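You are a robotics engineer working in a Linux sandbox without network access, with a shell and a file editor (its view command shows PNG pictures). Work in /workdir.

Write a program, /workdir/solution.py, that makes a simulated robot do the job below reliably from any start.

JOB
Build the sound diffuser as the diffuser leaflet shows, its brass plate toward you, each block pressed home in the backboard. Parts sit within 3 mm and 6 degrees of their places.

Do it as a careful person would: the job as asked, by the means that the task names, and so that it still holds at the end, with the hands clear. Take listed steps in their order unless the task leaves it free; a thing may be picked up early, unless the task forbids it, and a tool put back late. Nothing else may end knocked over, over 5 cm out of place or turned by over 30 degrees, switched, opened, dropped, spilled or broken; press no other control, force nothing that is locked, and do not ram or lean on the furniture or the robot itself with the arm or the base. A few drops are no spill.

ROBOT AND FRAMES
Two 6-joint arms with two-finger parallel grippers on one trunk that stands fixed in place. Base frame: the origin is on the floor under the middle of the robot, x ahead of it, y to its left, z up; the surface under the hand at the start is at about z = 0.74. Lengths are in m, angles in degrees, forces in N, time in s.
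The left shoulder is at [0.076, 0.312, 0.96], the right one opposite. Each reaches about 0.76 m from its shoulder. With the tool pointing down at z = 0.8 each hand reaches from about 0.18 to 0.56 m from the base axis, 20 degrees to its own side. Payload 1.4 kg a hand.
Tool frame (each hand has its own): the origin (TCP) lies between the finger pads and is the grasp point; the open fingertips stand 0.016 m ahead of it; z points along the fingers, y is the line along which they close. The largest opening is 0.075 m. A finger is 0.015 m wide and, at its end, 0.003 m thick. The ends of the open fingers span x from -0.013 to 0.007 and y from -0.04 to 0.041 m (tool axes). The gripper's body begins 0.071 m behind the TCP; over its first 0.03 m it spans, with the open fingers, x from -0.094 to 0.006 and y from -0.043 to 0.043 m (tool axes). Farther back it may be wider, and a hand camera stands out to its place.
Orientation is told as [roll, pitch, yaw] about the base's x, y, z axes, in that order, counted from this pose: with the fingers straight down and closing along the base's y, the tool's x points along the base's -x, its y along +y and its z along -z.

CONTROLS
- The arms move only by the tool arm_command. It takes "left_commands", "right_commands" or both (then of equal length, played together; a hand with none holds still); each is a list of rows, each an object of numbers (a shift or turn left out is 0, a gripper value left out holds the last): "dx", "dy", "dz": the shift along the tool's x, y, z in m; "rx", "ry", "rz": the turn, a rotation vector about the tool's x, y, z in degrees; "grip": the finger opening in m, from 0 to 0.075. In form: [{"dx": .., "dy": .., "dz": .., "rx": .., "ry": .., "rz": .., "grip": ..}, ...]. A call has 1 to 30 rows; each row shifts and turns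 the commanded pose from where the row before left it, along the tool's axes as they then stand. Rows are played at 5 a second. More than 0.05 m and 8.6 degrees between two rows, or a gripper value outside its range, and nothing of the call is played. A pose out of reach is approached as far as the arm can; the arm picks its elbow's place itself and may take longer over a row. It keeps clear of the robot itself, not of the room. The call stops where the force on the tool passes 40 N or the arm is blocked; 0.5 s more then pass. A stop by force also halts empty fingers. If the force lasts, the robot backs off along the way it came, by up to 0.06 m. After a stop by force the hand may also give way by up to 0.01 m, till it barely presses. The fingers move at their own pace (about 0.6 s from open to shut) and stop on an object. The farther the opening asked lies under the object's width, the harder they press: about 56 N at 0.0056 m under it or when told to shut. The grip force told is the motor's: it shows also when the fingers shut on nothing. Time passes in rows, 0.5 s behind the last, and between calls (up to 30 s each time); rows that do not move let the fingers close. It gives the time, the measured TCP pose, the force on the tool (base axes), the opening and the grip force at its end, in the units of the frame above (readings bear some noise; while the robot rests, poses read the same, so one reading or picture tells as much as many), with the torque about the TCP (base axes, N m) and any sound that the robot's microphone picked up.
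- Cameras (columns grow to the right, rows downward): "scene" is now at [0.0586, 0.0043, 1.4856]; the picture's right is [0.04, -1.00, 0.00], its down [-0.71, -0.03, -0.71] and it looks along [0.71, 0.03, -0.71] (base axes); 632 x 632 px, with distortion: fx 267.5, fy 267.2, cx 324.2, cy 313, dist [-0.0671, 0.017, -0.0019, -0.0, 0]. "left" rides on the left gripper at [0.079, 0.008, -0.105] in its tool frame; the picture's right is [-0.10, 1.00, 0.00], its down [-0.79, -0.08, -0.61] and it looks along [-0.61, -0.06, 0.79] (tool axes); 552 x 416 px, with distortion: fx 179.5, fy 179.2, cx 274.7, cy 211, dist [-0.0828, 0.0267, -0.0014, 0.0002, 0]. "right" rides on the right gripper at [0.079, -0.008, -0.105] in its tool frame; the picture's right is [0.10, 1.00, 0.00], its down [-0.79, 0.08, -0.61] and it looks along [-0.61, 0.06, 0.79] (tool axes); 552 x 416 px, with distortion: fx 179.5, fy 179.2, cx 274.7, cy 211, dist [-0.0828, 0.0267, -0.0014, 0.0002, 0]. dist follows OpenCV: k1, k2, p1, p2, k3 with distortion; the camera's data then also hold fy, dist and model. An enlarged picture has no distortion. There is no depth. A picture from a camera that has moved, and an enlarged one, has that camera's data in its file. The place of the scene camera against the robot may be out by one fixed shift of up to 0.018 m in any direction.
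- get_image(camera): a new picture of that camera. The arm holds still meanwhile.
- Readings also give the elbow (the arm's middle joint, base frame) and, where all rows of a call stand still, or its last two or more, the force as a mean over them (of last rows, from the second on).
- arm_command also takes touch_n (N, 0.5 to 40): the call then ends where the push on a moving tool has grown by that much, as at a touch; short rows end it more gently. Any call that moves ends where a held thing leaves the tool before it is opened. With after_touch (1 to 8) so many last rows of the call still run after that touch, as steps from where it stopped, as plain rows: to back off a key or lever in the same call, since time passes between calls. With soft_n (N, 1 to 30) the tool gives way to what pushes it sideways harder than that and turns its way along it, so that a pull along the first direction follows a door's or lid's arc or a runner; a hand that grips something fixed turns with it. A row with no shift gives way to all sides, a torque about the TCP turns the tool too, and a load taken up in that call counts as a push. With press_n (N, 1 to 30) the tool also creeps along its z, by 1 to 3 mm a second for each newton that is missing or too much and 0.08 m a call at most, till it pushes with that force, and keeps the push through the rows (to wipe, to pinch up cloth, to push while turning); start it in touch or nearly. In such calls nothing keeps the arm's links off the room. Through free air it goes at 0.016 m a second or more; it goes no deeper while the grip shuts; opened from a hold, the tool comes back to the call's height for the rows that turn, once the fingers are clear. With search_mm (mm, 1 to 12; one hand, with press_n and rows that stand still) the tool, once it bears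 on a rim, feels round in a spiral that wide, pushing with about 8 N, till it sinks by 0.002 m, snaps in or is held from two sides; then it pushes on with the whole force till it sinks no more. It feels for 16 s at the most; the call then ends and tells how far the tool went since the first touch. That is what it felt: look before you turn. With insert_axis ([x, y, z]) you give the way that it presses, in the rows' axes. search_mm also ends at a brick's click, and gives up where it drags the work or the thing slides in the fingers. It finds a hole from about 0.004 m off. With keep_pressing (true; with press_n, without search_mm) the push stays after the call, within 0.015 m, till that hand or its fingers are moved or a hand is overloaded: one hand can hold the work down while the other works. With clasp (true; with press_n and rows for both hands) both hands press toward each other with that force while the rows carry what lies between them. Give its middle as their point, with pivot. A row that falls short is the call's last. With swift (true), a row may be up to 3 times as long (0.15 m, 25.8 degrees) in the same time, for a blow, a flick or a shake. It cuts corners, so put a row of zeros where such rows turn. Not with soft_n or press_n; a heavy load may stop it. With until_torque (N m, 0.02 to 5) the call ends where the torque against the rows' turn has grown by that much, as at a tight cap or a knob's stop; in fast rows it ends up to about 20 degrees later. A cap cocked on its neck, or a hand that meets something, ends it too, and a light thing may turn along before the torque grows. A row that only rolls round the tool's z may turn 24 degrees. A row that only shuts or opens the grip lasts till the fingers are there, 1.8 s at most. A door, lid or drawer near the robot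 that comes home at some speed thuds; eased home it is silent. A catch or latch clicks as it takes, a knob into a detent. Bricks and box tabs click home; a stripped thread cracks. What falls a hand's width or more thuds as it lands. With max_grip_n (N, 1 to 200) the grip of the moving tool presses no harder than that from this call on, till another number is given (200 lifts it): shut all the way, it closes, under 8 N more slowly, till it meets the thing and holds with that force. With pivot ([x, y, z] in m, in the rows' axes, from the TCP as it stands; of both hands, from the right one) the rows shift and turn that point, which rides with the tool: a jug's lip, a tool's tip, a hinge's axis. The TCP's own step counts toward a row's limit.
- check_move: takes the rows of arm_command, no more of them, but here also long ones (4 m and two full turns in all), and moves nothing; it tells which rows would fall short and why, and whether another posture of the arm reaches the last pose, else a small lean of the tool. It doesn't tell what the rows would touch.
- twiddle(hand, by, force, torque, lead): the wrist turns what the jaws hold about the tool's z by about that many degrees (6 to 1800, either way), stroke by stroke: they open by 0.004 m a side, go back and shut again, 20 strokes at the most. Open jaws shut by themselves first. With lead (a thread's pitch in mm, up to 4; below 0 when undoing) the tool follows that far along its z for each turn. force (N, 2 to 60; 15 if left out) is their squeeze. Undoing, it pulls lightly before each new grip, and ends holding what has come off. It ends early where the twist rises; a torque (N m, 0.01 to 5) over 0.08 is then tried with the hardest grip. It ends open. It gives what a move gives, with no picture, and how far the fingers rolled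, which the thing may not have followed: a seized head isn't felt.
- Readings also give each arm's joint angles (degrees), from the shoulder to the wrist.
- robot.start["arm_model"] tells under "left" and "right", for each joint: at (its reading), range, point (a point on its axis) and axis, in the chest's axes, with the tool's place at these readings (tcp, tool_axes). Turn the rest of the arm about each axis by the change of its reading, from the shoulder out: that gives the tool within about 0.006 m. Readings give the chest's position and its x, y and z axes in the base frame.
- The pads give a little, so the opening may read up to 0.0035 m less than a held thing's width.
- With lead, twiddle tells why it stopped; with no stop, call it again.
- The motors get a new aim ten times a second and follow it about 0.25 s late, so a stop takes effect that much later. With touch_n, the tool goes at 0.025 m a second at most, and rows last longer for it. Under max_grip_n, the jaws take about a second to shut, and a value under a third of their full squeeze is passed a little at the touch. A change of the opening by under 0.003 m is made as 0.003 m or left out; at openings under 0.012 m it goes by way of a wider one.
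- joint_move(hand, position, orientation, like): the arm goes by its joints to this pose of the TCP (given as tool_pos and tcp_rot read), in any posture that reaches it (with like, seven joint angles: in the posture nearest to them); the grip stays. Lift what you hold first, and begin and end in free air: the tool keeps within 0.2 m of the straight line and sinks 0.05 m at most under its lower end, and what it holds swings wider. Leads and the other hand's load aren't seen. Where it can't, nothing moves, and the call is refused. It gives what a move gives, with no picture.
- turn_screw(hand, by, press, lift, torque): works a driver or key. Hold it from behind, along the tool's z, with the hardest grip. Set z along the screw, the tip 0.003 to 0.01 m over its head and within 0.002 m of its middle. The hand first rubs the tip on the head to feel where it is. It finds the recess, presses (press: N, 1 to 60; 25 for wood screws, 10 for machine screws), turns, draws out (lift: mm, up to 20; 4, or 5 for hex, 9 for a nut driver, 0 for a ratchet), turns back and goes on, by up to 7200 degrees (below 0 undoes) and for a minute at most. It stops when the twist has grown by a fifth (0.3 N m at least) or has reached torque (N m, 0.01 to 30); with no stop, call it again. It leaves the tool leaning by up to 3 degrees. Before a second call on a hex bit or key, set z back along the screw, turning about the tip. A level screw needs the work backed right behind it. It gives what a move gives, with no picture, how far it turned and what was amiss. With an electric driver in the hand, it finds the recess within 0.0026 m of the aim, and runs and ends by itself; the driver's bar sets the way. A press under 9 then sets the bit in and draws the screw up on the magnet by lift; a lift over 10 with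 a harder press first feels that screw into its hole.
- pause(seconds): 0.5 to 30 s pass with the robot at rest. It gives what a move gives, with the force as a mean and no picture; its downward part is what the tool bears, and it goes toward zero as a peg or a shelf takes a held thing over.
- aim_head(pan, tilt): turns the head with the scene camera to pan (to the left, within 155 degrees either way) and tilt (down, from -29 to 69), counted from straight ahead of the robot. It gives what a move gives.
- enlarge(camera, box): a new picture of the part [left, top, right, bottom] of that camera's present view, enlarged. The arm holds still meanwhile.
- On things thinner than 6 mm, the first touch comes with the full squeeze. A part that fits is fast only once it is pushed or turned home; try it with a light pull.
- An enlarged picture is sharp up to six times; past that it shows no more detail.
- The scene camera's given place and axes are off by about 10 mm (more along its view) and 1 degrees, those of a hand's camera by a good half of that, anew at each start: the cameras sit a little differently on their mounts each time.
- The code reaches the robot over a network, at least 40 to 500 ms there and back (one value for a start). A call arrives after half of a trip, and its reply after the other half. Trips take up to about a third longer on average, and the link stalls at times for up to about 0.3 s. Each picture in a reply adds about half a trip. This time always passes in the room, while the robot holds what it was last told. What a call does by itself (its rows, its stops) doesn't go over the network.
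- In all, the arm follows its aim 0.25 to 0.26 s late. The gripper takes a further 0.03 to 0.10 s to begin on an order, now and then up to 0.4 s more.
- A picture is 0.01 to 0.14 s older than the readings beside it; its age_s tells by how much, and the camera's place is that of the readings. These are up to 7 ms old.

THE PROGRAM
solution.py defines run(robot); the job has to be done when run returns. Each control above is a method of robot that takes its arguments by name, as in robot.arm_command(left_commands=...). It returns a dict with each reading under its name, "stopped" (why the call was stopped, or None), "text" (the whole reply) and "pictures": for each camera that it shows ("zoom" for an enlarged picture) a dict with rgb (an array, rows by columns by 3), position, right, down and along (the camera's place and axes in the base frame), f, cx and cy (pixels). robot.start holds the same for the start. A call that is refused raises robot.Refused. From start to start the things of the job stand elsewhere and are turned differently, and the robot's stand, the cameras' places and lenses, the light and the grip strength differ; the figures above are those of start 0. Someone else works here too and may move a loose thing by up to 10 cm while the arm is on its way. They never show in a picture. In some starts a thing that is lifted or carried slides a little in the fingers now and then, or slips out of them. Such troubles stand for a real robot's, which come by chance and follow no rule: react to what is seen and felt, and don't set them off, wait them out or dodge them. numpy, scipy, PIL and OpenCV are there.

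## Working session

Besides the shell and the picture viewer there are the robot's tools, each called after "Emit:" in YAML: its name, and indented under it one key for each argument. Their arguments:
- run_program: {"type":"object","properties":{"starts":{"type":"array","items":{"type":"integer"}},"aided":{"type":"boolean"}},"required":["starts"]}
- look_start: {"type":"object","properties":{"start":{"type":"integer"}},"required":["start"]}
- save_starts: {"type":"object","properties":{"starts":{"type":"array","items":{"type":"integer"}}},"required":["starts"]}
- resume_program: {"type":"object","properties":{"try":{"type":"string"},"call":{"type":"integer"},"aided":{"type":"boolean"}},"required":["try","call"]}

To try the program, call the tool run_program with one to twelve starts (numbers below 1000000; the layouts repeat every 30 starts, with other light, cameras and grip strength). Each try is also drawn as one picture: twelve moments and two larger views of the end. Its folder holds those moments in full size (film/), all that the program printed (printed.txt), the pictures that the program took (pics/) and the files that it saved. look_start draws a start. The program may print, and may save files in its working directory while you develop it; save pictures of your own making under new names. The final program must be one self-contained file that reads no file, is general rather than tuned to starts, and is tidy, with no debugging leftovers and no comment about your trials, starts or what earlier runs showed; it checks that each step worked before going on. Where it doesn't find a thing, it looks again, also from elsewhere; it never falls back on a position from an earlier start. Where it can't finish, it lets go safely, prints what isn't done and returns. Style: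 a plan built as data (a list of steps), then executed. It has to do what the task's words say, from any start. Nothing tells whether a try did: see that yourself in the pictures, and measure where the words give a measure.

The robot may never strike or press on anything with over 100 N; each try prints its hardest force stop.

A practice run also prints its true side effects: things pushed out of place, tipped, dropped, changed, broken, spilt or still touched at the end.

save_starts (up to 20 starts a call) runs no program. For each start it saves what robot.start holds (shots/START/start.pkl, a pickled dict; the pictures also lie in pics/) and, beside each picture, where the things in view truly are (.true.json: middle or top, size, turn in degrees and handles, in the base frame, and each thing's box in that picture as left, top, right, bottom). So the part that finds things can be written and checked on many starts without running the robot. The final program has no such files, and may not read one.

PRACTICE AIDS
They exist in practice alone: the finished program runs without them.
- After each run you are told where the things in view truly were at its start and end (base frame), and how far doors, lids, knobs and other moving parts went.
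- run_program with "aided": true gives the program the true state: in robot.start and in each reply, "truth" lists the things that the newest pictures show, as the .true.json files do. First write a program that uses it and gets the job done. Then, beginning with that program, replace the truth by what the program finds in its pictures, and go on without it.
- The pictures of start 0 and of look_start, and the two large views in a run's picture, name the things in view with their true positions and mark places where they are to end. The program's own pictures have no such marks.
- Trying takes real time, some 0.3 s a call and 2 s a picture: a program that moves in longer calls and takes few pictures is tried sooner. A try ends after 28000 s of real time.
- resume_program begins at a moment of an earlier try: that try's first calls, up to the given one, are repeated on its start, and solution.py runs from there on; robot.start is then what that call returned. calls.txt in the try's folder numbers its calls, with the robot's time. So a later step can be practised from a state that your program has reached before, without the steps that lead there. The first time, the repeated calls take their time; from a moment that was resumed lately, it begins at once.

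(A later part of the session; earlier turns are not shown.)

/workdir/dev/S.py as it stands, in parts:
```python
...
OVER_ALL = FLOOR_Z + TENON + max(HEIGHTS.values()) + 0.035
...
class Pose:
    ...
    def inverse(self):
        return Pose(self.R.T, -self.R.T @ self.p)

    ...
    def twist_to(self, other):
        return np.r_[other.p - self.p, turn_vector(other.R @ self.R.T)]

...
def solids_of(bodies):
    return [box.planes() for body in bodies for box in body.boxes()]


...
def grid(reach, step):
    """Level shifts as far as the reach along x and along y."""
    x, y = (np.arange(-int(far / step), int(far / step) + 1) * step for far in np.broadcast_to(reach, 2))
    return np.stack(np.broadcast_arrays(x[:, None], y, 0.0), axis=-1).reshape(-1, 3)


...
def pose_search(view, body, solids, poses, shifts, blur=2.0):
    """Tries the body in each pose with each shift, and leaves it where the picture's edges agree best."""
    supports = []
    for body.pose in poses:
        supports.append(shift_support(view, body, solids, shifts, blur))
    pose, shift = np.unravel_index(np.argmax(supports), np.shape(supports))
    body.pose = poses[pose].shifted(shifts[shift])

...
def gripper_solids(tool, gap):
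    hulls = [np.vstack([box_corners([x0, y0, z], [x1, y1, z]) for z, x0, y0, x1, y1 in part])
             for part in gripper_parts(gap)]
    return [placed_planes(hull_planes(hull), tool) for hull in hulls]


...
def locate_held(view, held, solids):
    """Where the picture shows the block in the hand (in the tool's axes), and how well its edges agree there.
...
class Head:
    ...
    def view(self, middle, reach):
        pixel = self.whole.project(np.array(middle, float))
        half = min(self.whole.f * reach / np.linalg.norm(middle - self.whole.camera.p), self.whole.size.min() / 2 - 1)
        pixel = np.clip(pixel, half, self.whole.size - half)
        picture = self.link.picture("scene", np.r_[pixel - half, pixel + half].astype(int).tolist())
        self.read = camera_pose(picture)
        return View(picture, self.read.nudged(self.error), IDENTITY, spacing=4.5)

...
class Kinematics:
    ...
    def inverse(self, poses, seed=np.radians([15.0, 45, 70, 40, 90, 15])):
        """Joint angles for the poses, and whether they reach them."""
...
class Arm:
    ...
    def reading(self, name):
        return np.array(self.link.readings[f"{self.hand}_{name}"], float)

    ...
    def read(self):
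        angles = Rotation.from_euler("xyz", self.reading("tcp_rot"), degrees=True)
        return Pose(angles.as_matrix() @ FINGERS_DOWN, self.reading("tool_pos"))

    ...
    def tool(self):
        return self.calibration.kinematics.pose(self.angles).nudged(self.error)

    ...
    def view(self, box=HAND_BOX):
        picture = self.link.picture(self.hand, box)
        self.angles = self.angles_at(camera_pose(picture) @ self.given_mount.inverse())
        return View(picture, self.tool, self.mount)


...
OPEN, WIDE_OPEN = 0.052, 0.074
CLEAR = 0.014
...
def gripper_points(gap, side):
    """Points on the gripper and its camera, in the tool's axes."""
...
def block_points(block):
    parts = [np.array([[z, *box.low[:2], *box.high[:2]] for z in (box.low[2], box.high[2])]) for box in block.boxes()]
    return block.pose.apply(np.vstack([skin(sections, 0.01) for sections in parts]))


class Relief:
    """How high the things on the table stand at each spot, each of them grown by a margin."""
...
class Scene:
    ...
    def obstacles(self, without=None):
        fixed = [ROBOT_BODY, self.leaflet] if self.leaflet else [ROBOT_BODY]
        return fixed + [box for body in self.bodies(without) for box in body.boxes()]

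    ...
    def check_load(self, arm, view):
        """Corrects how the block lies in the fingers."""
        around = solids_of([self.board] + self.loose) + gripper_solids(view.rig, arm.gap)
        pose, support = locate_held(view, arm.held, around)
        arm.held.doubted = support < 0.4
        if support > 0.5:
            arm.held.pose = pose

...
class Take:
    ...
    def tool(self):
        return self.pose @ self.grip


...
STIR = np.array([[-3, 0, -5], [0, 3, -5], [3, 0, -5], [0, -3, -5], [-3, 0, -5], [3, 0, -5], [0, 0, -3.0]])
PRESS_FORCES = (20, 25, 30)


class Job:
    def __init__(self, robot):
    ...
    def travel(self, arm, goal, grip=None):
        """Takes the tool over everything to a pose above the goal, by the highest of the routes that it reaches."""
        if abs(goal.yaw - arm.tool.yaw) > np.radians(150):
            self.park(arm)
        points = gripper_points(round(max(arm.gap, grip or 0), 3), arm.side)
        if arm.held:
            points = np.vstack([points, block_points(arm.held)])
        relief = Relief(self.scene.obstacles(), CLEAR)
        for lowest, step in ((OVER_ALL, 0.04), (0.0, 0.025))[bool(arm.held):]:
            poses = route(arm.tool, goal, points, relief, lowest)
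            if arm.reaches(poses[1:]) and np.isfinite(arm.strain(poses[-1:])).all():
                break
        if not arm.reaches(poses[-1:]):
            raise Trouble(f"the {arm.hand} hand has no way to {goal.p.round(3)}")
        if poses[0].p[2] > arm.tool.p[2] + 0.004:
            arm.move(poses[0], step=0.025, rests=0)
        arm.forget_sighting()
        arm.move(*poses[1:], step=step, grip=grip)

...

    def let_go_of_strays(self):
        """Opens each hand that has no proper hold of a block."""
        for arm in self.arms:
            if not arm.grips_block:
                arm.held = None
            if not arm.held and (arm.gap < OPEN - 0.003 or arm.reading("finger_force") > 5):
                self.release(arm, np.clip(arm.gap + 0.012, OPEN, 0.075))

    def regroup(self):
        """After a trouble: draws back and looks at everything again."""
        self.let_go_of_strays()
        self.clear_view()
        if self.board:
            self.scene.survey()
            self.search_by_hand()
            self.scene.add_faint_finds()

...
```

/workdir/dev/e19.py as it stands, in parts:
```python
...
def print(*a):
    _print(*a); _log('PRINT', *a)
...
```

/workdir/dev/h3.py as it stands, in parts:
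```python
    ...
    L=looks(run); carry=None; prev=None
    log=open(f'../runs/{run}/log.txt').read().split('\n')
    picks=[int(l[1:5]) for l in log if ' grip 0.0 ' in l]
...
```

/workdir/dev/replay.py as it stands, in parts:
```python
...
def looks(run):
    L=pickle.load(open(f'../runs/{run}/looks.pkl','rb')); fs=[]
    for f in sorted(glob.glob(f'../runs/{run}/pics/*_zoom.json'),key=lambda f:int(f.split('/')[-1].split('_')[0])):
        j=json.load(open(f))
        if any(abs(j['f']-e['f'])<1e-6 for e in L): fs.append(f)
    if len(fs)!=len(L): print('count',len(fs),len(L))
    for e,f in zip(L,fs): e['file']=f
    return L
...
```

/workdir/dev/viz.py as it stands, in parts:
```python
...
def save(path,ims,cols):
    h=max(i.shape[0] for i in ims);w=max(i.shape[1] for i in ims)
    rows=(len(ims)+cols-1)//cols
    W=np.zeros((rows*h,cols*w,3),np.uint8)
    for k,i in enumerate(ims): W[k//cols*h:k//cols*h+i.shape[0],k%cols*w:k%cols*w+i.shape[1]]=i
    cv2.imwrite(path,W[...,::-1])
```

```bash
cd /workdir/dev; grep -n "PRINT\|examine\|choose\|put at\|LOAD\|!! " ../runs/041_start99/log.txt | grep -v snap | cut -c1-215 | head -44
```

```text
16:[  17   31.7] choose ('short', (0, 1)) 0.3s left ('s', 630, 127, 762, -2) yaw -2 slant 35 z [0.57, -0.02, -0.82] tib [-5.  0. 23.] open 0.052 cost 4.8 near None
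38:[  34   63.8] choose ('short', (1, 3)) 0.2s left ('s', 471, 204, 762, -2) yaw -2 slant 40 z [0.64, -0.02, -0.77] tib [-5.  0. 23.] open 0.052 cost 4.5 near None
44:[  39   71.1] PRINT Seat the short block of row 2, column 4: the short block is not where it was
54:[  46   85.6] examine 1.9s ('s', 493, 231, 762, -4)  -> [('s', 493, 231, 762, -3)] 
55:[  46   85.6] choose ('short', (1, 3)) 9.9s left ('t', 530, 277, 762, 1) yaw 1 slant 15 z [0.26, 0.0, -0.97] tib [-1.8  0.  69.3] open 0.055999999999999994 cost 1.2 near 0.45
65:[  53  107.5] PRINT Seat the short block of row 2, column 4: the tall block has slipped out of the left hand
75:[  60  120.3] examine 2.0s ('t', 'FALLEN', [610, 287, 770], [1.0, 0.04, 0.0])  -> [('t', 'FALLEN', [610, 288, 770], [1.0, 0.05, 0.0])] 
76:[  60  120.3] choose ('short', (1, 3)) 0.2s left ('s', 493, 230, 762, -3) yaw -3 slant 40 z [0.64, -0.03, -0.77] tib [-5.  0. 23.] open 0.052 cost 4.4 near None
98:[  77  154.2] choose ('short', (2, 0)) 0.2s left ('s', 550, 126, 762, 2) yaw 2 slant 35 z [0.57, 0.02, -0.82] tib [-5.  0. 23.] open 0.052 cost 3.1 near None
108:[  85  167.0] PRINT Seat the short block of row 3, column 1: the short block has slipped out of the left hand
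119:[  93  181.0] examine 1.6s ('s', 551, 125, 762, 2)  -> [('s', 552, 125, 762, 0)] 
120:[  93  181.0] choose ('short', (2, 0)) 0.1s left ('s', 552, 125, 762, 0) yaw 0 slant 20 z [0.34, 0.0, -0.94] tib [-5.  0. 23.] open 0.052 cost 1.8 near None
141:[ 109  205.5] choose ('short', (2, 4)) 0.1s right ('s', 467, -232, 762, -1) yaw -1 slant 30 z [0.5, -0.01, -0.87] tib [-5.  0. 23.] open 0.052 cost 1.8 near None
166:[ 129  236.8] choose ('medium', (0, 3)) 0.3s right ('m', 626, -234, 762, 82) yaw -8 slant 30 z [0.5, -0.07, -0.87] tib [-5.  0. 40.] open 0.052 cost 0.1 near None
190:[ 148  265.1] choose ('medium', (1, 0)) 0.2s left ('m', 470, 129, 762, 7) yaw 7 slant 25 z [0.42, 0.05, -0.91] tib [-5.  0. 40.] open 0.052 cost -0.7 near None
219:[ 172  308.6] choose ('medium', (2, 2)) 0.1s right ('m', 547, -233, 762, -3) yaw -3 slant 20 z [0.34, -0.02, -0.94] tib [-5.  0. 40.] open 0.052 cost -1.0 near None
244:[ 192  341.5] choose ('tall', (0, 0)) 3.4s left ('t', 'FALLEN', [613, 288, 770], [1.0, 0.05, 0.0]) yaw 3 slant 25 z [0.42, 0.02, -0.91] tib [-6.3  0.  34.5] open 0.055999999999999994 cost 9.6 near 0.03
257:[ 202  379.3]    !! arm_command [] stopped in row 18: the held thing left the tool; the command
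258:[ 202  379.3] PRINT Seat the tall block of row 1, column 1: the tall block has slipped out of the left hand
268:[ 209  391.6] examine 1.6s ('t', 'FALLEN', [403, 169, 760], [1.0, 0.02, 0.0])  -> [('t', 'FALLEN', [405, 168, 760], [1.0, -0.01, 0.0])] 
269:[ 209  391.6] choose ('tall', (0, 0)) 3.8s left ('t', 'FALLEN', [405, 168, 760], [1.0, -0.01, 0.0]) yaw -1 slant 5 z [-0.09, 0.0, -1.0] tib [-7.   0.  38.1] open 0.055999999999999994 cost 9.6 near 0.03
282:[ 219  423.4]     LOAD 0.79 tib change [ 0.8 -0.4 -1.4] [ 0.4 -4.3 -0.3]
288:[ 224  444.0] put at ('t', 'FALLEN', [381, 129, 760], [1.0, 0.0, 0.0])
293:[ 227  447.1] examine 1.4s ('t', 'FALLEN', [381, 129, 760], [1.0, 0.0, 0.0])  -> [('t', 'FALLEN', [388, 125, 760], [1.0, -0.02, 0.0])] 
294:[ 227  447.1] choose ('tall', (0, 0)) 3.5s left ('t', 'FALLEN', [388, 125, 760], [1.0, -0.02, 0.0]) yaw -1 slant 25 z [-0.42, 0.01, -0.91] tib [-6.3  0.  40.5] open 0.055999999999999994 cost 7.5 near 0.03
309:[ 239  471.0] put at ('t', 380, 9, 752, 0)
313:[ 241  473.7] examine 1.4s ('t', 380, 9, 752, 0)  -> [('t', 383, 7, 752, 2)] 
314:[ 241  473.7] choose ('tall', (0, 0)) 0.4s left ('t', 383, 7, 752, 2) yaw 2 slant 30 z [0.5, 0.02, -0.87] tib [-5.  0. 65.] open 0.052 cost 0.9 near None
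342:[ 264  513.4] choose ('tall', (0, 4)) 0.4s right ('t', 546, -308, 762, 81) yaw -9 slant 30 z [0.49, -0.07, -0.87] tib [-5.  0. 73.] open 0.052 cost 1.0 near None
372:[ 289  556.1] choose ('tall', (2, 1)) 0.2s right ('t', 467, -306, 762, -5) yaw -5 slant 30 z [0.5, -0.04, -0.87] tib [-5.  0. 73.] open 0.052 cost 0.9 near None
401:[ 313  595.5] choose ('tall', (2, 3)) 0.2s right ('t', 626, -307, 762, -5) yaw -5 slant 30 z [0.5, -0.04, -0.87] tib [-5.  0. 73.] open 0.052 cost 0.8 near None
430:[ 337  636.2] choose ('extra tall', (0, 2)) 0.3s left ('e', 551, 204, 762, 5) yaw 5 slant 45 z [0.7, 0.06, -0.71] tib [-5.  0. 90.] open 0.052 cost 6.3 near None
462:[ 364  678.8] choose ('extra tall', (1, 1)) 0.3s left ('e', 629, 202, 762, 1) yaw 1 slant 40 z [0.64, 0.01, -0.77] tib [-5.  0. 90.] open 0.052 cost 3.3 near None
502:[ 399  730.1] choose ('extra tall', (1, 4)) 0.2s right ('e', 526, -383, 762, 6) yaw 6 slant 25 z [0.42, 0.04, -0.91] tib [-5.  0. 90.] open 0.052 cost -0.6 near None
551:[ 430  776.1] PRINT The diffuser is built.
```

```bash
cd /workdir/dev; sed -n 126,181p ../runs/041_start104/log.txt | cut -c1-420; sed -n 108,133p ../runs/041_start104/calls.txt | cut -c1-160; ls ../runs/041_start104/pics | sed -n 1,400p | grep png | awk -F_ '$1>=120 && $1<=165' | tr '\n' ' '
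```

```text
[ 103  169.6]   move right 1 to [ 469.3 -108.   799.5] miss [0.8 0.1 0.7] F [-0.8  0.2  1.2] gap 0.039 held off [-0.5  0.2  4.7] rot [0.1 0.  0.1] tcp-in-block [-4.  -0.1 23.5]
[ 104  169.6]   look right 0.3s sup 0.85 n 344 err [-14.8   4.    0.5] [ 0.1  0.1 -0.2] low [] held off [-0.9 -0.1  5. ] rot [0.  0.1 0.1] tcp-in-block [-3.7 -0.1 23.2]
[ 104  169.6] press
[ 105  172.7]    !! arm_command ['heard: snap'] 
[ 105  172.7]   push 4 [ 0.4  0.2 -4. ] F [-2.2  0.3  9. ] T [-0.5  0.5 -0.5] held off [-0.9 -1.1  0.9] rot [0.2 0.1 0. ] tcp-in-block [-3.7 -0.1 23.2]
[ 106  173.6]   push 1 [0. 0. 0.] F [-1.4  0.3  2.6] T [-0.9  1.5 -0.5] held off [-0.1 -1.2  1.3] rot [ 0.2 -0.1 -0.1] tcp-in-block [-3.7 -0.1 23.2]
[ 107  174.7]   grip 0.052 0.052 0.0 F [-0.2 -0.3  0.4]
[ 107  174.7] choose ('medium', (0, 3)) 0.3s right ('m', 607, -204, 762, -7) yaw -7 slant 30 z [0.5, -0.06, -0.87] tib [-5.  0. 40.] open 0.052 cost 0.7 near None
[ 107  174.7] pick
[ 108  176.1]   move right 1 to [ 470.9 -109.2  829.2] miss [4.4 1.3 0.1] F [ 0.4  0.7 -0.1] gap 0.052 
[ 109  178.3]   move right 4 to [ 601.7 -203.5  897. ] miss [ 0.3 -3.6 -1.1] F [-4.1 -0.8 -0.9] gap 0.052 
[ 110  178.3]   look right 0.2s sup 0.94 n 208 err [-16.7   4.7  -0.8] [ 0.2  0.2 -0. ] low [] 
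[ 111  180.5]   move right 1 to [ 602.4 -203.8  837.7] miss [-2.1 -0.9 -1.5] F [ 0.3 -1.   0.3] gap 0.052 
[ 112  180.5]   look right 0.2s sup 0.91 n 267 err [-17.    4.5   0.1] [ 0.2 -0.2  0. ] low [] 
[ 113  182.7]   move right 1 to [ 602.4 -203.6  803. ] miss [-0.4  0.5  0.3] F [ 0.6 -0.1  1.5] gap 0.052 
[ 114  184.3]   grip 0.0 0.0392 56.7 F [ 0.3 -0.8  4.6]
[ 114  184.3] lower
[ 115  185.7]   move right 1 to [ 602.3 -203.   816.8] miss [-0.5 -0.3 -6.8] F [-0.6 -0.2 -2. ] gap 0.0392 held off [ 47.2 -97.2  -2.8] rot [-0.2  0.5 -6.8] tcp-in-block [-5.1 -0.  40.8]
[ 116  188.2]   move right 4 to [553.1 -65.2 863.5] miss [-2.2  1.7 -6.7] F [-2.1 -0.4 -2. ] gap 0.0387 held off [-2.1  0.9 44. ] rot [-1.1 -0.  -0.1] tcp-in-block [-5.1 -0.  40.8]
[ 117  188.2] PRINT Seat the medium block of row 1, column 4: the medium block is not where it was
[ 117  188.2] regroup
[ 118  192.0]   move right 1 to [551.1 -63.6 863.8] miss [-1.  -0.2 -2.5] F [-0.5  0.1 -1.8] gap 0.0387 held off [-3.2  0.5 48.4] rot [-1.2  0.3 -0.1] tcp-in-block [-5.1 -0.  40.8]
[ 119  197.3]   move right 9 to [ 300. -400.  840.] miss [-2.1  0.8 -1.8] F [0.1 0.6 0. ] gap 0.0387 held off [-177.9 -289.9   25.1] rot [ 0.1  5.6 -0.9] tcp-in-block [-5.1 -0.  40.8]
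[ 122  197.3]  find_loose 6.6s [('t', 'FALLEN', [440, -346, 770], [-0.22, -0.98, -0.0]), ('m', 527, -204, 762, -1)]
[ 122  197.3] survey 6.9s board [509.6  -6.6 772. ] 4.4 [('e', 526, 231, 762, 4), ('t', 527, -279, 762, 82), ('e', 508, -354, 762, 6), ('e', 606, 231, 762, 2), ('m', 447, 156, 762, 7), ('t', 608, -279, 762, 87), ('t', 504, 307, 762, 1), ('t', 'FALLEN', [440, -346, 770], [-0.22, -0.98, -0.0]), ('m', 527, -204, 762, -1)] lacking {}
[ 122  197.3] search_by_hand
[ 122  197.3] lower
[ 123  210.1]   move right 6 to [549.6 -45.6 863.5] miss [-0.5  1.4  2. ] F [-2.7 -2.5 -1. ] gap 0.0387 held off [-0.3  1.5 52.7] rot [ 0.1 -0.3  0. ] tcp-in-block [-5.1 -0.  40.8]
[ 124  210.1]     LOAD 0.8 tib change [ 3.2 -0.  23.6] [ -0.7 -13.    0.6]
[ 124  210.1]   look right 0.4s sup 0.85 n 271 err [-17.4  -3.5  -0.8] [-0.  -0.3  0.2] low [('medium block', 18, 0.34)] held off [  9.7 -10.3  29.2] rot [  0.7 -13.3  -0.2] tcp-in-block [-1.9 -0.  64.4]
[ 124  210.1] put_down
[ 124  210.1] place_for 0.1s ('m', 359, -25, 752, 0) yaw 0 slant 17 z [0.3, -0.01, -0.96] cost 0.3
[ 125  212.1]   move right 1 to [548.7 -56.7 877.4] miss [ 1.7  0.2 -0.8] F [-0.2  0.2 -1.4] gap 0.0387 held off [ 11.6 -10.   42.4] rot [  0.8 -13.4  -0.3] tcp-in-block [-1.9 -0.  64.4]
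[ 126  215.4]   move right 7 to [356.7 -25.  841.4] miss [ 0.8 -0.1 -2.3] F [ 1.5  1.4 -1.1] gap 0.0387 held off [-109.2   -7.1    2.7] rot [-0.2  0.  -4.3] tcp-in-block [-1.9 -0.  64.4]
[ 128  217.3]   move right 1 to [356.6 -24.8 826.8] miss [ 1.2 -0.   1.4] F [ 0.2 -0.1  0.6] gap 0.0387 held off [-108.6   -6.7   -8.6] rot [ 0.1 -0.1 -4.4] tcp-in-block [-2.1  0.2 64.8]
[ 129  219.1]   move right 1 to [356.6 -24.8 813.8] miss [ 0.2 -0.1  3.6] F [ 1.2 -0.6  4.2] gap 0.0387 held off [-109.7   -7.   -19.4] rot [-0.1 -0.  -4.4] tcp-in-block [-2.1  0.2 64.8]
[ 130  220.2]   grip 0.06 0.0597 0.0 F [0.1 0.  1. ]
[ 130  220.2] put at ('m', 359, -25, 752, 0)
[ 130  220.2] PRINT Seat the medium block of row 1, column 4: the block had slid too far in the fingers and was put down
[ 130  220.2] regroup
[ 131  221.3]   move right 1 to [358.6 -23.3 834.5] miss [ 0.9  0.6 -2.7] F [-0.2  0.1 -0.9] gap 0.0597 
[ 132  225.0]   move right 6 to [ 300. -400. 1000.] miss [-0.9 -1.7 -1.9] F [-0.3  1.2 -1.5] gap 0.0597 
[ 133  225.0] survey 0.2s board [508.7   4.6 772. ] 4.6 [('e', 526, 231, 762, 4), ('t', 527, -279, 762, 82), ('e', 508, -354, 762, 6), ('e', 606, 231, 762, 2), ('m', 447, 156, 762, 7), ('t', 608, -279, 762, 87), ('t', 504, 307, 762, 1), ('t', 'FALLEN', [440, -346, 770], [-0.22, -0.98, -0.0]), ('m', 527, -204, 762, -1), ('m', 359, -25, 752, 0)] lacking {}
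[ 133  225.0] search_by_hand
[ 134  227.5]   move right 2 to [ 429.5 -346.5  920.2] miss [-0.8  1.3 -0.4] F [-2.   0.3 -0.4] gap 0.0737 
[ 135  227.5]   look right 0.2s sup 0.92 n 196 err [-15.8   6.7   0.2] [ 0.  -0.3  0.2] low [] 
[ 135  227.5]  find_loose 1.7s [('t', 'FALLEN', [439, -346, 770], [-0.22, -0.98, -0.0])]
[ 135  227.5] examine 1.9s ('t', 'FALLEN', [440, -346, 770], [-0.22, -0.98, -0.0])  -> [('t', 'FALLEN', [439, -346, 770], [-0.22, -0.98, -0.0])] 
[ 136  231.7]   move right 2 to [ 478.6 -204.3  929.7] miss [-0.6  3.4  1.8] F [-1.5 -0.3  0.3] gap 0.0737 
[ 137  231.7]   look right 0.2s sup 0.91 n 383 err [-17.4   8.5   0.7] [-0.1 -0.2  0.3] low [] 
[ 137  231.7]  find_loose 1.3s [('m', 528, -204, 762, 0)]
[ 137  231.7] examine 1.5s ('m', 528, -204, 762, 0)  -> [('m', 528, -204, 762, 0)] 
[ 138  235.9]   move right 3 to [348.4 -25.  927.5] miss [-1.4  0.4  1. ] F [-1.7 -1.1 -0.6] gap 0.0737 
[ 139  235.9]   look right 0.2s sup 0.87 n 353 err [-16.5   7.1   0.9] [-0.2 -0.5  0.4] low [] 
[ 139  235.9]  find_loose 1.4s [('m', 361, -25, 752, 1)]
[ 139  235.9] examine 1.6s ('m', 359, -25, 752, 0)  -> [('m', 361, -25, 752, 1)] 
108 176.1 s arm_command
109 178.3 s arm_command
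110 178.5 s enlarge
111 180.5 s arm_command
112 180.7 s enlarge
113 182.7 s arm_command
114 184.3 s arm_command
115 185.7 s arm_command
116 188.2 s arm_command
117 188.4 s enlarge
118 192.0 s arm_command
119 197.3 s arm_command
120 197.5 s enlarge
121 198.0 s enlarge
122 198.4 s enlarge
123 210.1 s arm_command
124 210.4 s enlarge
125 212.1 s arm_command
126 215.4 s arm_command
127 215.6 s enlarge
128 217.3 s arm_command
129 219.1 s arm_command
130 220.2 s arm_command
131 221.3 s arm_command
132 225.0 s arm_command
133 225.3 s enlarge
120_zoom.png 122_zoom.png 125_zoom.png 131_zoom.png 134_zoom.png 139_zoom.png 143_zoom.png 144_zoom.png 145_zoom.png 148_zoom.png 151_zoom.png 158_zoom.png 160_zoom.png 162_zoom.png 165_zoom.png 
```

```bash
cd /workdir/dev; cat p6_plan.py
```

```text
# ---------------------------------------------------------------- room to move

OPEN, WIDE_OPEN = 0.052, 0.074
CLEAR = 0.014
TILTS = (20, 25, 30, 35, 40, 45, 50, 55)
MOST_SLANT = 56
ROBOT_BODY = Box(IDENTITY, np.array([0, -0.42, 0]), np.array([0.185, 0.42, 0.855]))


def skin(sections, step):
    """Points on the first face and the sides of a solid that is given as rectangular sections along z."""
    points = []
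    for near, far in zip(sections, sections[1:]):
        for z, x0, y0, x1, y1 in np.linspace(near, far, int(abs(far[0] - near[0]) / step) + 2):
            xs, ys = (np.linspace(a, b, int((b - a) / step) + 2) for a, b in ((x0, x1), (y0, y1)))
            points += [(x, y, z) for x in xs for y in ys if z == sections[0, 0] or x in (x0, x1) or y in (y0, y1)]
    return np.array(points)


@functools.lru_cache
def gripper_points(gap, side):
    """Points on the gripper and its camera, in the tool's axes."""
    left, right, body = gripper_parts(gap)
    camera = np.array([[-0.097, 0.086, -0.014, 0.091, 0.014], [-0.1145, 0.068, -0.014, 0.104, 0.014],
                       [-0.132, 0.081, -0.014, 0.087, 0.014]])
    stalk = np.array([[-0.112, 0.0, -0.008, 0.075, 0.008], [-0.13, 0.0, -0.008, 0.075, 0.008]])
    return np.vstack([skin(left, 0.006), skin(right, 0.006), skin(body, 0.02),
                      np.vstack([skin(camera, 0.007), skin(stalk, 0.012)]) + side * 0.008 * Y])


def block_points(block):
    parts = [np.array([[z, *box.low[:2], *box.high[:2]] for z in (box.low[2], box.high[2])]) for box in block.boxes()]
    return block.pose.apply(np.vstack([skin(sections, 0.01) for sections in parts]))


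class Relief:
    """How high the things on the table stand at each spot, each of them grown by a margin."""

    ORIGIN, STEP, SHAPE = np.array([0.1, -0.7]), 0.001, (800, 1400)

    def __init__(self, boxes, margin):
        self.heights = np.full(self.SHAPE, TABLE_Z + margin, np.float32)
        grown = [Box(box.pose, box.low - margin, box.high + margin).corners() for box in boxes]
        for corners in sorted(grown, key=lambda corners: corners[:, 2].max()):
            outline = cv2.convexHull(self.spots(corners)[:, ::-1].astype(np.int32))
            cv2.fillConvexPoly(self.heights, outline, float(corners[:, 2].max()))

    def spots(self, points):
        return np.round((points[..., :2] - self.ORIGIN) / self.STEP).astype(int)

    def under(self, points):
        spots = np.clip(self.spots(points), 0, np.array(self.SHAPE) - 1)
        return self.heights[spots[..., 0], spots[..., 1]]

    def lift(self, points):
        """How far the points have to be raised to be clear; negative where there is room to spare."""
        return float((self.under(points) - points[:, 2]).max())


def route(start, goal, points, relief, lowest=0.0):
    """Tool poses from the start up, over all that is in the way of the points, to a pose straight above the goal.

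    Once clear of things, the route climbs on as it goes until it is at the lowest height that is asked for.
    """
    twist = start.twist_to(goal)
    count = int(max(np.linalg.norm(twist[:2]) / 0.008, np.linalg.norm(twist[3:]) / np.radians(3))) + 1
    poses = [start.nudged(twist * k / count) for k in range(count + 1)]
    heights = np.array([pose.p[2] + relief.lift(pose.apply(points)) for pose in poses])
    heights[[0, -1]] = np.maximum(heights[[0, -1]], [start.p[2], goal.p[2]])
    climb = heights[0] + np.linspace(0, np.linalg.norm(twist[:2]), count + 1)
    heights = np.maximum(heights, np.minimum(climb, lowest))
    corners = [0]
    while corners[-1] < count:
        slopes = (heights[corners[-1] + 1:] - heights[corners[-1]]) / np.arange(1, count - corners[-1] + 1)
        corners.append(corners[-1] + 1 + np.nonzero(slopes > slopes.max() - 1e-5)[0][-1])
    heights = np.interp(np.arange(count + 1), corners, heights[corners])
    return [poses[k].shifted((heights[k] - poses[k].p[2]) * Z) for k in sorted({*corners, *range(0, count, 12)})]


def top_grips(kind):
    """Tool poses, in a block's axes, that hold it by its top; and what each costs, for upright and deep is best."""
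    depths = (0.002, 0.010) if HEIGHTS[kind] > 0.03 else (0.002,)
    options = list(itertools.product(TILTS, depths))
    return ([leaning([-0.005, 0, HEIGHTS[kind] - depth], tilt) for tilt, depth in options],
            np.array([((tilt - 20) / 10) ** 2 - 100 * depth for tilt, depth in options]))


def side_grips(kind):
    """Tool poses, in a block's axes, that hold it from any direction at either end or the middle; and their costs."""
    height = HEIGHTS[kind]
    levels = {0.0125, height / 2, height - 0.0125}
    options = list(itertools.product(range(-175, 180, 10), levels, (0.007, 0.013, 0.022)))
    return ([leaning([0, 0, along], tilt) @ Pose(np.eye(3), -back * Z) for tilt, along, back in options],
            np.array([(back / 0.008) ** 2 + 10 * (height - along) for _, along, back in options]))


def slant(tool):
    """By how many degrees the fingers do not point straight down."""
    return np.degrees(np.arccos(np.clip(-tool.R[2, 2], -1, 1)))


def awkwardness(tool):
    return (slant(tool) / 45) ** 4 + 0.7 * tool.yaw ** 2


def grounded(kind, pose):
    return pose.shifted(-Block(kind, pose).corners()[:, 2].min() * Z)


def ways_to_rest(kind, attitudes):
    """How a block rests on the origin in each attitude, how it may be let go to settle like that, and the cost."""
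    most = 0.6 * np.arctan(TENON_SIDE / 2 / (TENON + 0.45 * HEIGHTS[kind]))
    for attitude, share in itertools.product(attitudes, (0, -0.5, 0.5, -1, 1)):
        rest = grounded(kind, Pose(attitude, -attitude[:, 2] * HEIGHTS[kind] / 2))
        yield rest, grounded(kind, Pose(turn(share * most * attitude[:, 1]), np.zeros(3)) @ rest), 3 * share ** 2


def squared_up(held):
    """The pose of a block in the tool's axes after the fingers have shut on it: they turn it and centre it."""
    R = turn(np.cross(held.R[:, 1], Y))
    R = turn(np.cross(R @ held.R[:, 1], Y)) @ R
    return Pose(R @ held.R, R @ held.p * [1, 0, 1])


def quarter_turns(pose, count):
    return pose @ upright(0, 0, 0, count * np.pi / 2)


class Room:
    """Rates tool poses among a set of obstacles."""

    MARGINS = ((0.005, 0.0), (0.003, 1.0), (0.001, 2.5), (-0.001, 5.0), (-0.002, 7.0))

    def __init__(self, boxes):
        self.wide = Relief(boxes, CLEAR)
        self.tight = [Relief(boxes, margin) for margin, _ in self.MARGINS]

    def crowding(self, points):
        for relief, (_, cost) in zip(self.tight, self.MARGINS):
            if relief.lift(points) <= 0:
                return cost
        return np.inf

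    def costs(self, arm, kind, pairs, opening=OPEN):
        """What it costs to bring the open tool straight down to a block and take that up, or the reverse.

        Each pair is the block's pose and the tool's pose in the block's axes.
        """
        gripper, body = gripper_points(opening, arm.side), block_points(Block(kind, IDENTITY))
        tools = [pose @ grip for pose, grip in pairs]
        costs = np.array([self.crowding(tool.apply(gripper)) for tool in tools])
        fine = np.nonzero(np.isfinite(costs))[0]
        if len(fine):
            lifts = [max(self.wide.lift(np.vstack([tools[k].apply(gripper), pairs[k][0].apply(body)])), 0.03)
                     for k in fine]
            strain = arm.strain([tools[k] for k in fine] + [tools[k].shifted(z * Z) for k, z in zip(fine, lifts)])
            costs[fine] += strain[:len(fine)] + 0.5 * strain[len(fine):]
        return costs
```

```bash
cd /workdir/dev; export OMP_NUM_THREADS=1 OPENBLAS_NUM_THREADS=1; python3 - <<'EOF'
import cv2,numpy as np
from viz import save
ims=[cv2.imread(f'../runs/041_start104/pics/{n}_zoom.png')[...,::-1] for n in ('134','139','143','148')]
ims=[np.clip(255*(i/255)**0.7,0,255).astype(np.uint8) for i in ims]
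save('../pics/m.png',ims,2)
EOF
cat p3_hand_vision.py
```

```text
# ---------------------------------------------------------------- the gripper as its own camera sees it

def gripper_parts(gap):
    """The fingers and the body in the tool's axes, each as sections (z, low x, low y, high x, high y) along z."""
    inner = gap / 2 - 0.001
    finger = np.array([[0.017, -0.010, inner, 0.007, inner + 0.005], [-0.044, -0.080, inner, 0.008, inner + 0.02],
                       [-0.052, -0.096, inner, 0.008, inner + 0.023], [-0.072, -0.096, inner, 0.008, inner + 0.027]])
    body = np.array([[-0.07, -0.095, -0.044, 0.008, 0.044], [-0.2, -0.095, -0.044, 0.008, 0.044]])
    return [finger, finger[:, [0, 1, 4, 3, 2]] * [1, 1, -1, 1, -1], body]


def gripper_solids(tool, gap):
    hulls = [np.vstack([box_corners([x0, y0, z], [x1, y1, z]) for z, x0, y0, x1, y1 in part])
             for part in gripper_parts(gap)]
    return [placed_planes(hull_planes(hull), tool) for hull in hulls]


def fingertip(gap, side):
    """The corner of the fingertip that stands highest in the hand's picture."""
    return np.array([0.005, side * (gap / 2 + 0.0016), 0.015])


def mount_from_fingertips(view, gap):
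    """The camera's true place on the tool, from where the open fingertips show against the bare table."""
    mount = view.mount
    grey = cv2.GaussianBlur(view.rgb.max(axis=2), (0, 0), 1.0)
    tips = np.array([fingertip(gap, side) for side in (-1, 1)])
    seen, reach = [], int(0.22 * view.f)
    for u, v in view.project(tips, mount).astype(int):
        left, top = max(u - reach, 0), max(v - reach, 0)
        window = grey[top:v + reach, left:u + reach]
        finger, table = np.percentile(window, 2), np.percentile(window, 75)
        dark = (window < 0.65 * finger + 0.35 * table).astype(np.uint8)
        labels = cv2.connectedComponents(cv2.morphologyEx(dark, cv2.MORPH_OPEN, np.ones((9, 3))))[1]
        rows, columns = np.nonzero(np.isin(labels, labels[-1]) & (labels > 0))
        if len(rows) == 0 or rows.min() == 0 or np.ptp(columns[rows <= rows.min() + 5]) > 0.04 * view.f:
            return None
        seen.append([left + columns[rows <= rows.min() + 5].mean(), top + rows.min()])
    freedom, state = spread(0.008, 0.008, 0.6, 0.6), np.zeros(6)

    def miss(at):
        return (view.project(tips, mount.nudged(freedom @ at)) - seen).ravel()

    for _ in range(5):
        slope = np.array([(miss(state + 1e-3 * e) - miss(state)) / 1e-3 for e in np.eye(6)]).T
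        state -= np.linalg.solve(slope.T @ slope + np.eye(6), slope.T @ miss(state) + state)
    return mount.nudged(freedom @ state) if np.abs(state).max() < 4 else None


def swing_search(view, bodies, solids, reach, rolls):
    """The likeliest few rig poses among those that turn the camera by up to reach degrees and roll it."""
    parts = [projected_edges(view, body.pose, edge_points(view, body, solids)) for body in bodies]
    world, _, normals, _ = (np.concatenate(column) for column in zip(*parts))
    if len(world) < 10:
        return [view.rig]
    every = len(world) // 220 + 1
    camera, step = view.camera, 3.0 / view.f
    rays = (world[::every] - camera.p) @ camera.R
    line = np.arange(-int(np.radians(reach) / step), int(np.radians(reach) / step) + 1) * step
    swings = np.array([(a, b, np.radians(c)) for c in rolls for a in line for b in line])
    support = []
    for some in np.array_split(swings, len(rolls)):
        local = rays @ turn(some)
        support.append(view.edge_support(view.centre + view.f * local[..., :2] / local[..., 2:], normals[::every], 2.5))
    support, rigs = np.concatenate(support), []
    for _ in range(3):
        best = swings[support.argmax()]
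        rigs.append(Pose(camera.R @ turn(best), camera.p) @ view.mount.inverse())
        support[np.linalg.norm((swings - best)[:, :2], axis=1) < 3.5 * step] = -1
    return rigs


def look_nearby(view, block, solids):
    """Moves the block to where the picture shows it, if close by; gives the count of points and their support."""
    start = block.pose
    pose_search(view, block, solids(), [start.nudged(np.radians([0, 0, 0, 0, 0, yaw])) for yaw in range(-12, 13, 4)],
                grid(0.0091, 0.0015))
    (count, support), = fit(view, FIXED, [(block, spread(0.002, 0, 0, 3))], solids, narrowing(4))
    if count < 10 or support < 0.55:
        block.pose, support = start, 0.0
    return count, support


def slip_freedom(tool, block, slide, swing):
    """How a held block may lie otherwise than thought: it can slide between the pads and swing about their axis."""
    turns = tool.R * np.radians([0.7, swing, 0.7])
    return np.block([[tool.R * [slide, 0.001, slide], np.cross(turns.T, block.pose.p - tool.p).T],
                     [np.zeros((3, 3)), turns]])


def locate_held(view, held, solids):
    """Where the picture shows the block in the hand (in the tool's axes), and how well its edges agree there.

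    Edges behind the block can feign a swing, so the more a pose differs from the known one, the better it must fit.
    """
    tool, results = view.rig, []
    unmoved, slid, swung = (Block(held.kind, tool @ held.pose) for _ in range(3))
    swings = [tool @ Pose(turn(np.radians(swing) * Y), np.zeros(3)) @ held.pose for swing in range(-28, 29, 4)]
    pose_search(view, swung, solids, swings, grid(0.0141, 0.002) @ tool.R.T[[0, 2, 1]], blur=2.5)
    for block, slide, swing, width, bonus in ((unmoved, 0.001, 0.4, 3, 0.16), (slid, 0.003, 0.4, 10, 0.12),
                                              (swung, 0.003, 3, 4, 0)):
        (_, support), = fit(view, FIXED, [(block, slip_freedom(tool, block, slide, swing))],
                            lambda: solids + solids_of([block]), narrowing(width))
        results.append((support + bonus, support, block))
    _, support, block = max(results, key=lambda result: result[0])
    return tool.inverse() @ block.pose, support
```

View /workdir/pics/m.png

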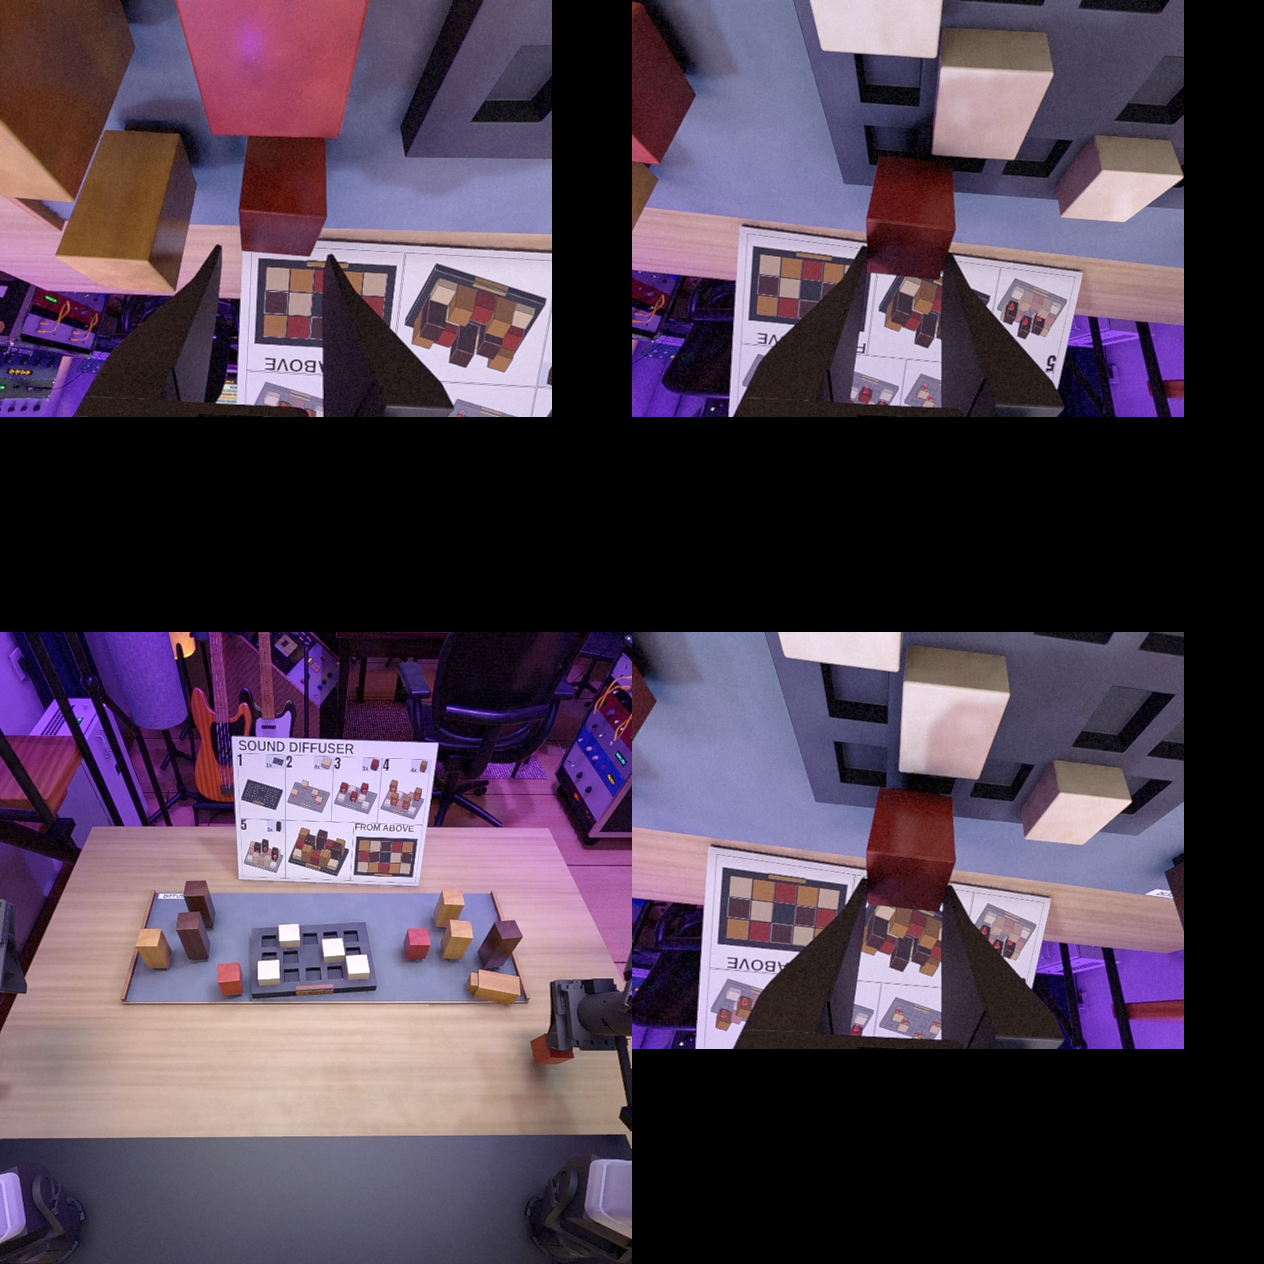

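```bash
cd /workdir/dev; cat > u4.py <<'EOF'
import glob,re,numpy as np
sl=[];outs=[];lifts=[];carr=[];n=0
for f in sorted(glob.glob('../runs/0*_start*/log.txt')):
    run=f.split('/')[-2]
    if run[:3] not in('029','030','032','033','036','038','040','041'): continue
    n+=1
    L=open(f).read().split('\n'); since=None
    for i,l in enumerate(L):
        w=l[14:].strip()
        if w.startswith('grip 0.0 '): since=0; looked=0
        elif w.startswith('move') and since is not None:
            since+=1
            if 'held off' in w and not looked:
                z=float(re.search(r'miss \[(.*?)\]',w).group(1).split()[2]); (lifts if since==1 else carr).append(z)
        elif w.startswith('look') and since is not None: looked+=1
        m=re.search(r'LOAD (\S+) tib change \[(.*?)\] \[(.*?)\]',l)
        if m:
            d=np.array(m.group(2).split(),float); r=np.array(m.group(3).split(),float)
            if np.linalg.norm(d)>3.5: sl.append((round(float(np.linalg.norm(d)),1),run,since,looked,r.round().tolist()))
        if 'slipped out' in l:
            m=re.search(r'row (\d+)',L[i-1]); outs.append((since,looked,m and int(m.group(1))))
print(n,'runs; slides',len(sl)); print([s[0] for s in sorted(sl)]); print([s for s in sorted(sl) if s[0]>8])
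print('outs (moves done, looks done, row)',sorted(outs,key=str))
for a in (lifts,carr): print(len(a),np.percentile(a,[0,1,5,50,95,100]))
EOF
python3 u4.py
```

```text
86 runs; slides 32
[4.1, 4.2, 4.2, 4.3, 4.4, 4.4, 4.5, 4.6, 4.7, 4.8, 4.8, 5.0, 5.1, 5.1, 5.2, 5.3, 5.6, 5.7, 5.8, 7.6, 7.6, 9.6, 11.3, 13.6, 14.5, 16.2, 16.4, 17.5, 18.0, 19.1, 21.8, 23.8]
[(9.6, '036_start65', 2, 0, [0.0, 0.0, -0.0]), (11.3, '033_start56', 2, 0, [0.0, -2.0, -1.0]), (13.6, '033_start51', 2, 0, [0.0, 2.0, 0.0]), (14.5, '038_start80', 2, 0, [0.0, -1.0, 0.0]), (16.2, '041_start101', 2, 0, [-0.0, 1.0, 0.0]), (16.4, '040_start90', 2, 0, [1.0, 0.0, -1.0]), (17.5, '033_start50', 3, 1, [0.0, -2.0, 0.0]), (18.0, '036_start66', 2, 0, [0.0, -0.0, -0.0]), (19.1, '041_start101', 2, 0, [0.0, -1.0, -0.0]), (21.8, '032_start43', 2, 0, [-0.0, 2.0, 0.0]), (23.8, '041_start104', 5, 0, [-1.0, -13.0, 1.0])]
outs (moves done, looks done, row) [(0, 0, 4), (0, 0, None), (0, 0, None), (0, 0, None), (0, 0, None), (0, 0, None), (0, 0, None), (0, 0, None), (1, 0, 1), (1, 0, 11), (1, 0, 18), (1, 0, 5), (1, 0, 5), (1, 0, 5), (1, 0, 5), (1, 0, 5), (1, 0, 5), (1, 0, 5), (1, 0, 5), (1, 0, 5), (1, 0, 5), (1, 0, 5), (1, 0, 6), (1, 0, 6), (1, 0, 6), (1, 0, 6), (1, 0, 7), (1, 0, 9), (3, 1, 19), (4, 1, 9), (5, 1, 5)]
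1255 [-9.4   -7.592 -6.3   -2.2    5.4    9.8  ]
1315 [-11.1    -5.586  -2.7     0.7     3.4    16.6  ]
```

```bash
cd /workdir/dev; export OMP_NUM_THREADS=1 OPENBLAS_NUM_THREADS=1
python3 - <<'EOF'
def sub(f,a,b,n=1):
    s=open(f).read(); assert s.count(a)==n,(f,a,s.count(a)); open(f,'w').write(s.replace(a,b))
f='p7_c_job.py'
sub(f,'''        points = gripper_points(round(max(arm.gap, grip or 0), 3), arm.side)
        if arm.held:
            points = np.vstack([points, block_points(arm.held)])
        relief = Relief(self.scene.obstacles(), CLEAR)
        for lowest, step in ((OVER_ALL, 0.04), (0.0, 0.025))[bool(arm.held):]:
''','''        gripper = gripper_points(round(max(arm.gap, grip or 0), 3), arm.side)
        ways = [(gripper, OVER_ALL, 0.04), (gripper, 0.0, 0.025)]
        if arm.held:
            load, up = block_points(arm.held), arm.tool.R[2]
            ways = [(np.vstack([gripper, load, load - sag * up]), 0.0, 0.025) for sag in (SAG, SAG / 2, 0)]
        relief = Relief(self.scene.obstacles(), CLEAR)
        for points, lowest, step in ways:
''')
sub(f,'''PRESS_FORCES = (20, 25, 30)
''','''PRESS_FORCES = (20, 25, 30)
# The extra room that is left under a carried block, in case it slides down in the fingers.
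SAG = 0.014
''')
sub(f,'''    def let_go_of_strays(self):
        """Opens each hand that has no proper hold of a block."""
        for arm in self.arms:
            if not arm.grips_block:
                arm.held = None
            if not arm.held and (arm.gap < OPEN - 0.003 or arm.reading("finger_force") > 5):
''','''    def check_hands(self):
        """Looks how each held block lies in the fingers, and opens each hand that has no proper hold of one."""
        for arm in self.arms:
            if not arm.grips_block:
                arm.held = None
            if arm.held:
                self.scene.check_load(arm, arm.view())
            elif arm.gap < OPEN - 0.003 or arm.reading("finger_force") > 5:
''')
sub(f,'self.let_go_of_strays()','self.check_hands()',2)
EOF
./build.sh tail.py; awk 'length>120' S.py
cat > u5.py <<'EOF'
from replay import *
for e in looks('041_start104'):
    if e['n'] in (117,124,127):
        sc,arm,v=load(e); before=arm.held.pose
        pose,sup=locate_held(v,arm.held,solids_of([sc.board]+sc.loose)+gripper_solids(v.rig,arm.gap))
        print(e['n'],sup,(pose.inverse().p-before.inverse().p)*1e3,np.degrees(before.twist_to(pose)[3:]))
EOF
python3 u5.py
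```

```text
117 0.5443958647988949 [-2.39 -0.14  3.98] [-0.22 -0.02  0.25]
124 0.7956897417604623 [ 3.21 -0.02 23.58] [ -0.7  -13.05   0.64]
127 0.8997775288119149 [-0.19  0.22  0.44] [-0.35  0.42  0.18]
```

```bash
cd /workdir/dev; export OMP_NUM_THREADS=1 OPENBLAS_NUM_THREADS=1
python3 - <<'EOF'
def sub(f,a,b,n=1):
    s=open(f).read(); assert s.count(a)==n,(f,a,s.count(a)); open(f,'w').write(s.replace(a,b))
sub('p3_hand_vision.py','''    pose_search(view, swung, solids, swings, grid(0.0141, 0.002) @ tool.R.T[[0, 2, 1]], blur=2.5)
''','''    pose_search(view, swung, solids, swings, (grid(0.0161, 0.002) + 0.008 * Y) @ tool.R.T[[0, 2, 1]], blur=2.5)
''')
EOF
./build.sh tail.py; python3 u5.py; grep -n "def grid" -A6 S.py; grep -n "def pose_search" -A22 S.py
cat > u6.py <<'EOF'
from replay import *
import re
src=open('v040/p3_hand_vision.py').read(); ns=dict(vars(S)); exec(src[src.index('def locate_held'):],ns); old=ns['locate_held']
rng=np.random.default_rng(int(sys.argv[1])); runs=sorted(d.split('/')[-1] for p in('036','038','040','041','033') for d in glob.glob(f'../runs/{p}_start*'))[int(sys.argv[1])::2]
n=0;T=[0,0];low=[]
for run in runs:
    loads={int(l[1:5]) for l in open(f'../runs/{run}/log.txt') if 'LOAD' in l}
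    for e in looks(run):
        if not e['held'] or 'file' not in e or not(e['n'] in loads or rng.random()<.25): continue
        sc,arm,v=load(e); so=solids_of([sc.board]+sc.loose)+gripper_solids(v.rig,arm.gap); r=[]
        for k,f in enumerate((old,locate_held)):
            t=time.process_time(); r.append(f(v,arm.held,so)); T[k]+=time.process_time()-t
        n+=1; d=[(p.inverse().p-arm.held.pose.inverse().p)*1e3 for p,s in r]
        if np.linalg.norm(d[0]-d[1])>1 or r[1][1]<.6: print(run,e['n'],e['held'][0],'old',d[0],round(r[0][1],2),'new',d[1],round(r[1][1],2),np.degrees(arm.held.pose.twist_to(r[1][0])[3:]),flush=True)
print(n,np.array(T)/n)
EOF
(python3 u6.py 0 > o1.txt 2>&1 &) ; python3 u6.py 1 > o2.txt 2>&1; sleep 20; cat o1.txt o2.txt
```

```text
117 0.8247004376453508 [ 2.18 -0.02 24.46] [ -0.69 -12.24   0.69]
124 0.8480752749612054 [ 2.2  -0.05 24.52] [ -0.73 -12.32   0.59]
127 0.8997775288119149 [-0.19  0.22  0.44] [-0.35  0.42  0.18]
439:def grid(reach, step):
440-    """Level shifts as far as the reach along x and along y."""
441-    x, y = (np.arange(-int(far / step), int(far / step) + 1) * step for far in np.broadcast_to(reach, 2))
442-    return np.stack(np.broadcast_arrays(x[:, None], y, 0.0), axis=-1).reshape(-1, 3)
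443-
444-
445-def shift_support(view, body, solids, shifts, blur):
455:def pose_search(view, body, solids, poses, shifts, blur=2.0):
456-    """Tries the body in each pose with each shift, and leaves it where the picture's edges agree best."""
457-    supports = []
458-    for body.pose in poses:
459-        supports.append(shift_support(view, body, solids, shifts, blur))
460-    pose, shift = np.unravel_index(np.argmax(supports), np.shape(supports))
461-    body.pose = poses[pose].shifted(shifts[shift])
462-
463-# ---------------------------------------------------------------- the gripper as its own camera sees it
464-
465-def gripper_parts(gap):
466-    """The fingers and the body in the tool's axes, each as sections (z, low x, low y, high x, high y) along z."""
467-    inner = gap / 2 - 0.001
468-    finger = np.array([[0.017, -0.010, inner, 0.007, inner + 0.005], [-0.044, -0.080, inner, 0.008, inner + 0.02],
469-                       [-0.052, -0.096, inner, 0.008, inner + 0.023], [-0.072, -0.096, inner, 0.008, inner + 0.027]])
470-    body = np.array([[-0.07, -0.095, -0.044, 0.008, 0.044], [-0.2, -0.095, -0.044, 0.008, 0.044]])
471-    return [finger, finger[:, [0, 1, 4, 3, 2]] * [1, 1, -1, 1, -1], body]
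472-
473-
474-def gripper_solids(tool, gap):
475-    hulls = [np.vstack([box_corners([x0, y0, z], [x1, y1, z]) for z, x0, y0, x1, y1 in part])
476-             for part in gripper_parts(gap)]
477-    return [placed_planes(hull_planes(hull), tool) for hull in hulls]
041_start104 117 medium old [-2.39 -0.14  3.98] 0.54 new [ 2.18 -0.02 24.46] 0.82 [ -0.69 -12.24   0.69]
041_start104 124 medium old [ 3.21 -0.02 23.58] 0.8 new [ 2.2  -0.05 24.52] 0.85 [ -0.73 -12.32   0.59]
620 [0.13 0.06]
040_start90 258 tall old [ 3.19  0.01 16.08] 0.86 new [ 1.74 -0.18 16.59] 0.88 [ 0.96  1.34 -0.76]
607 [0.13 0.06]
```

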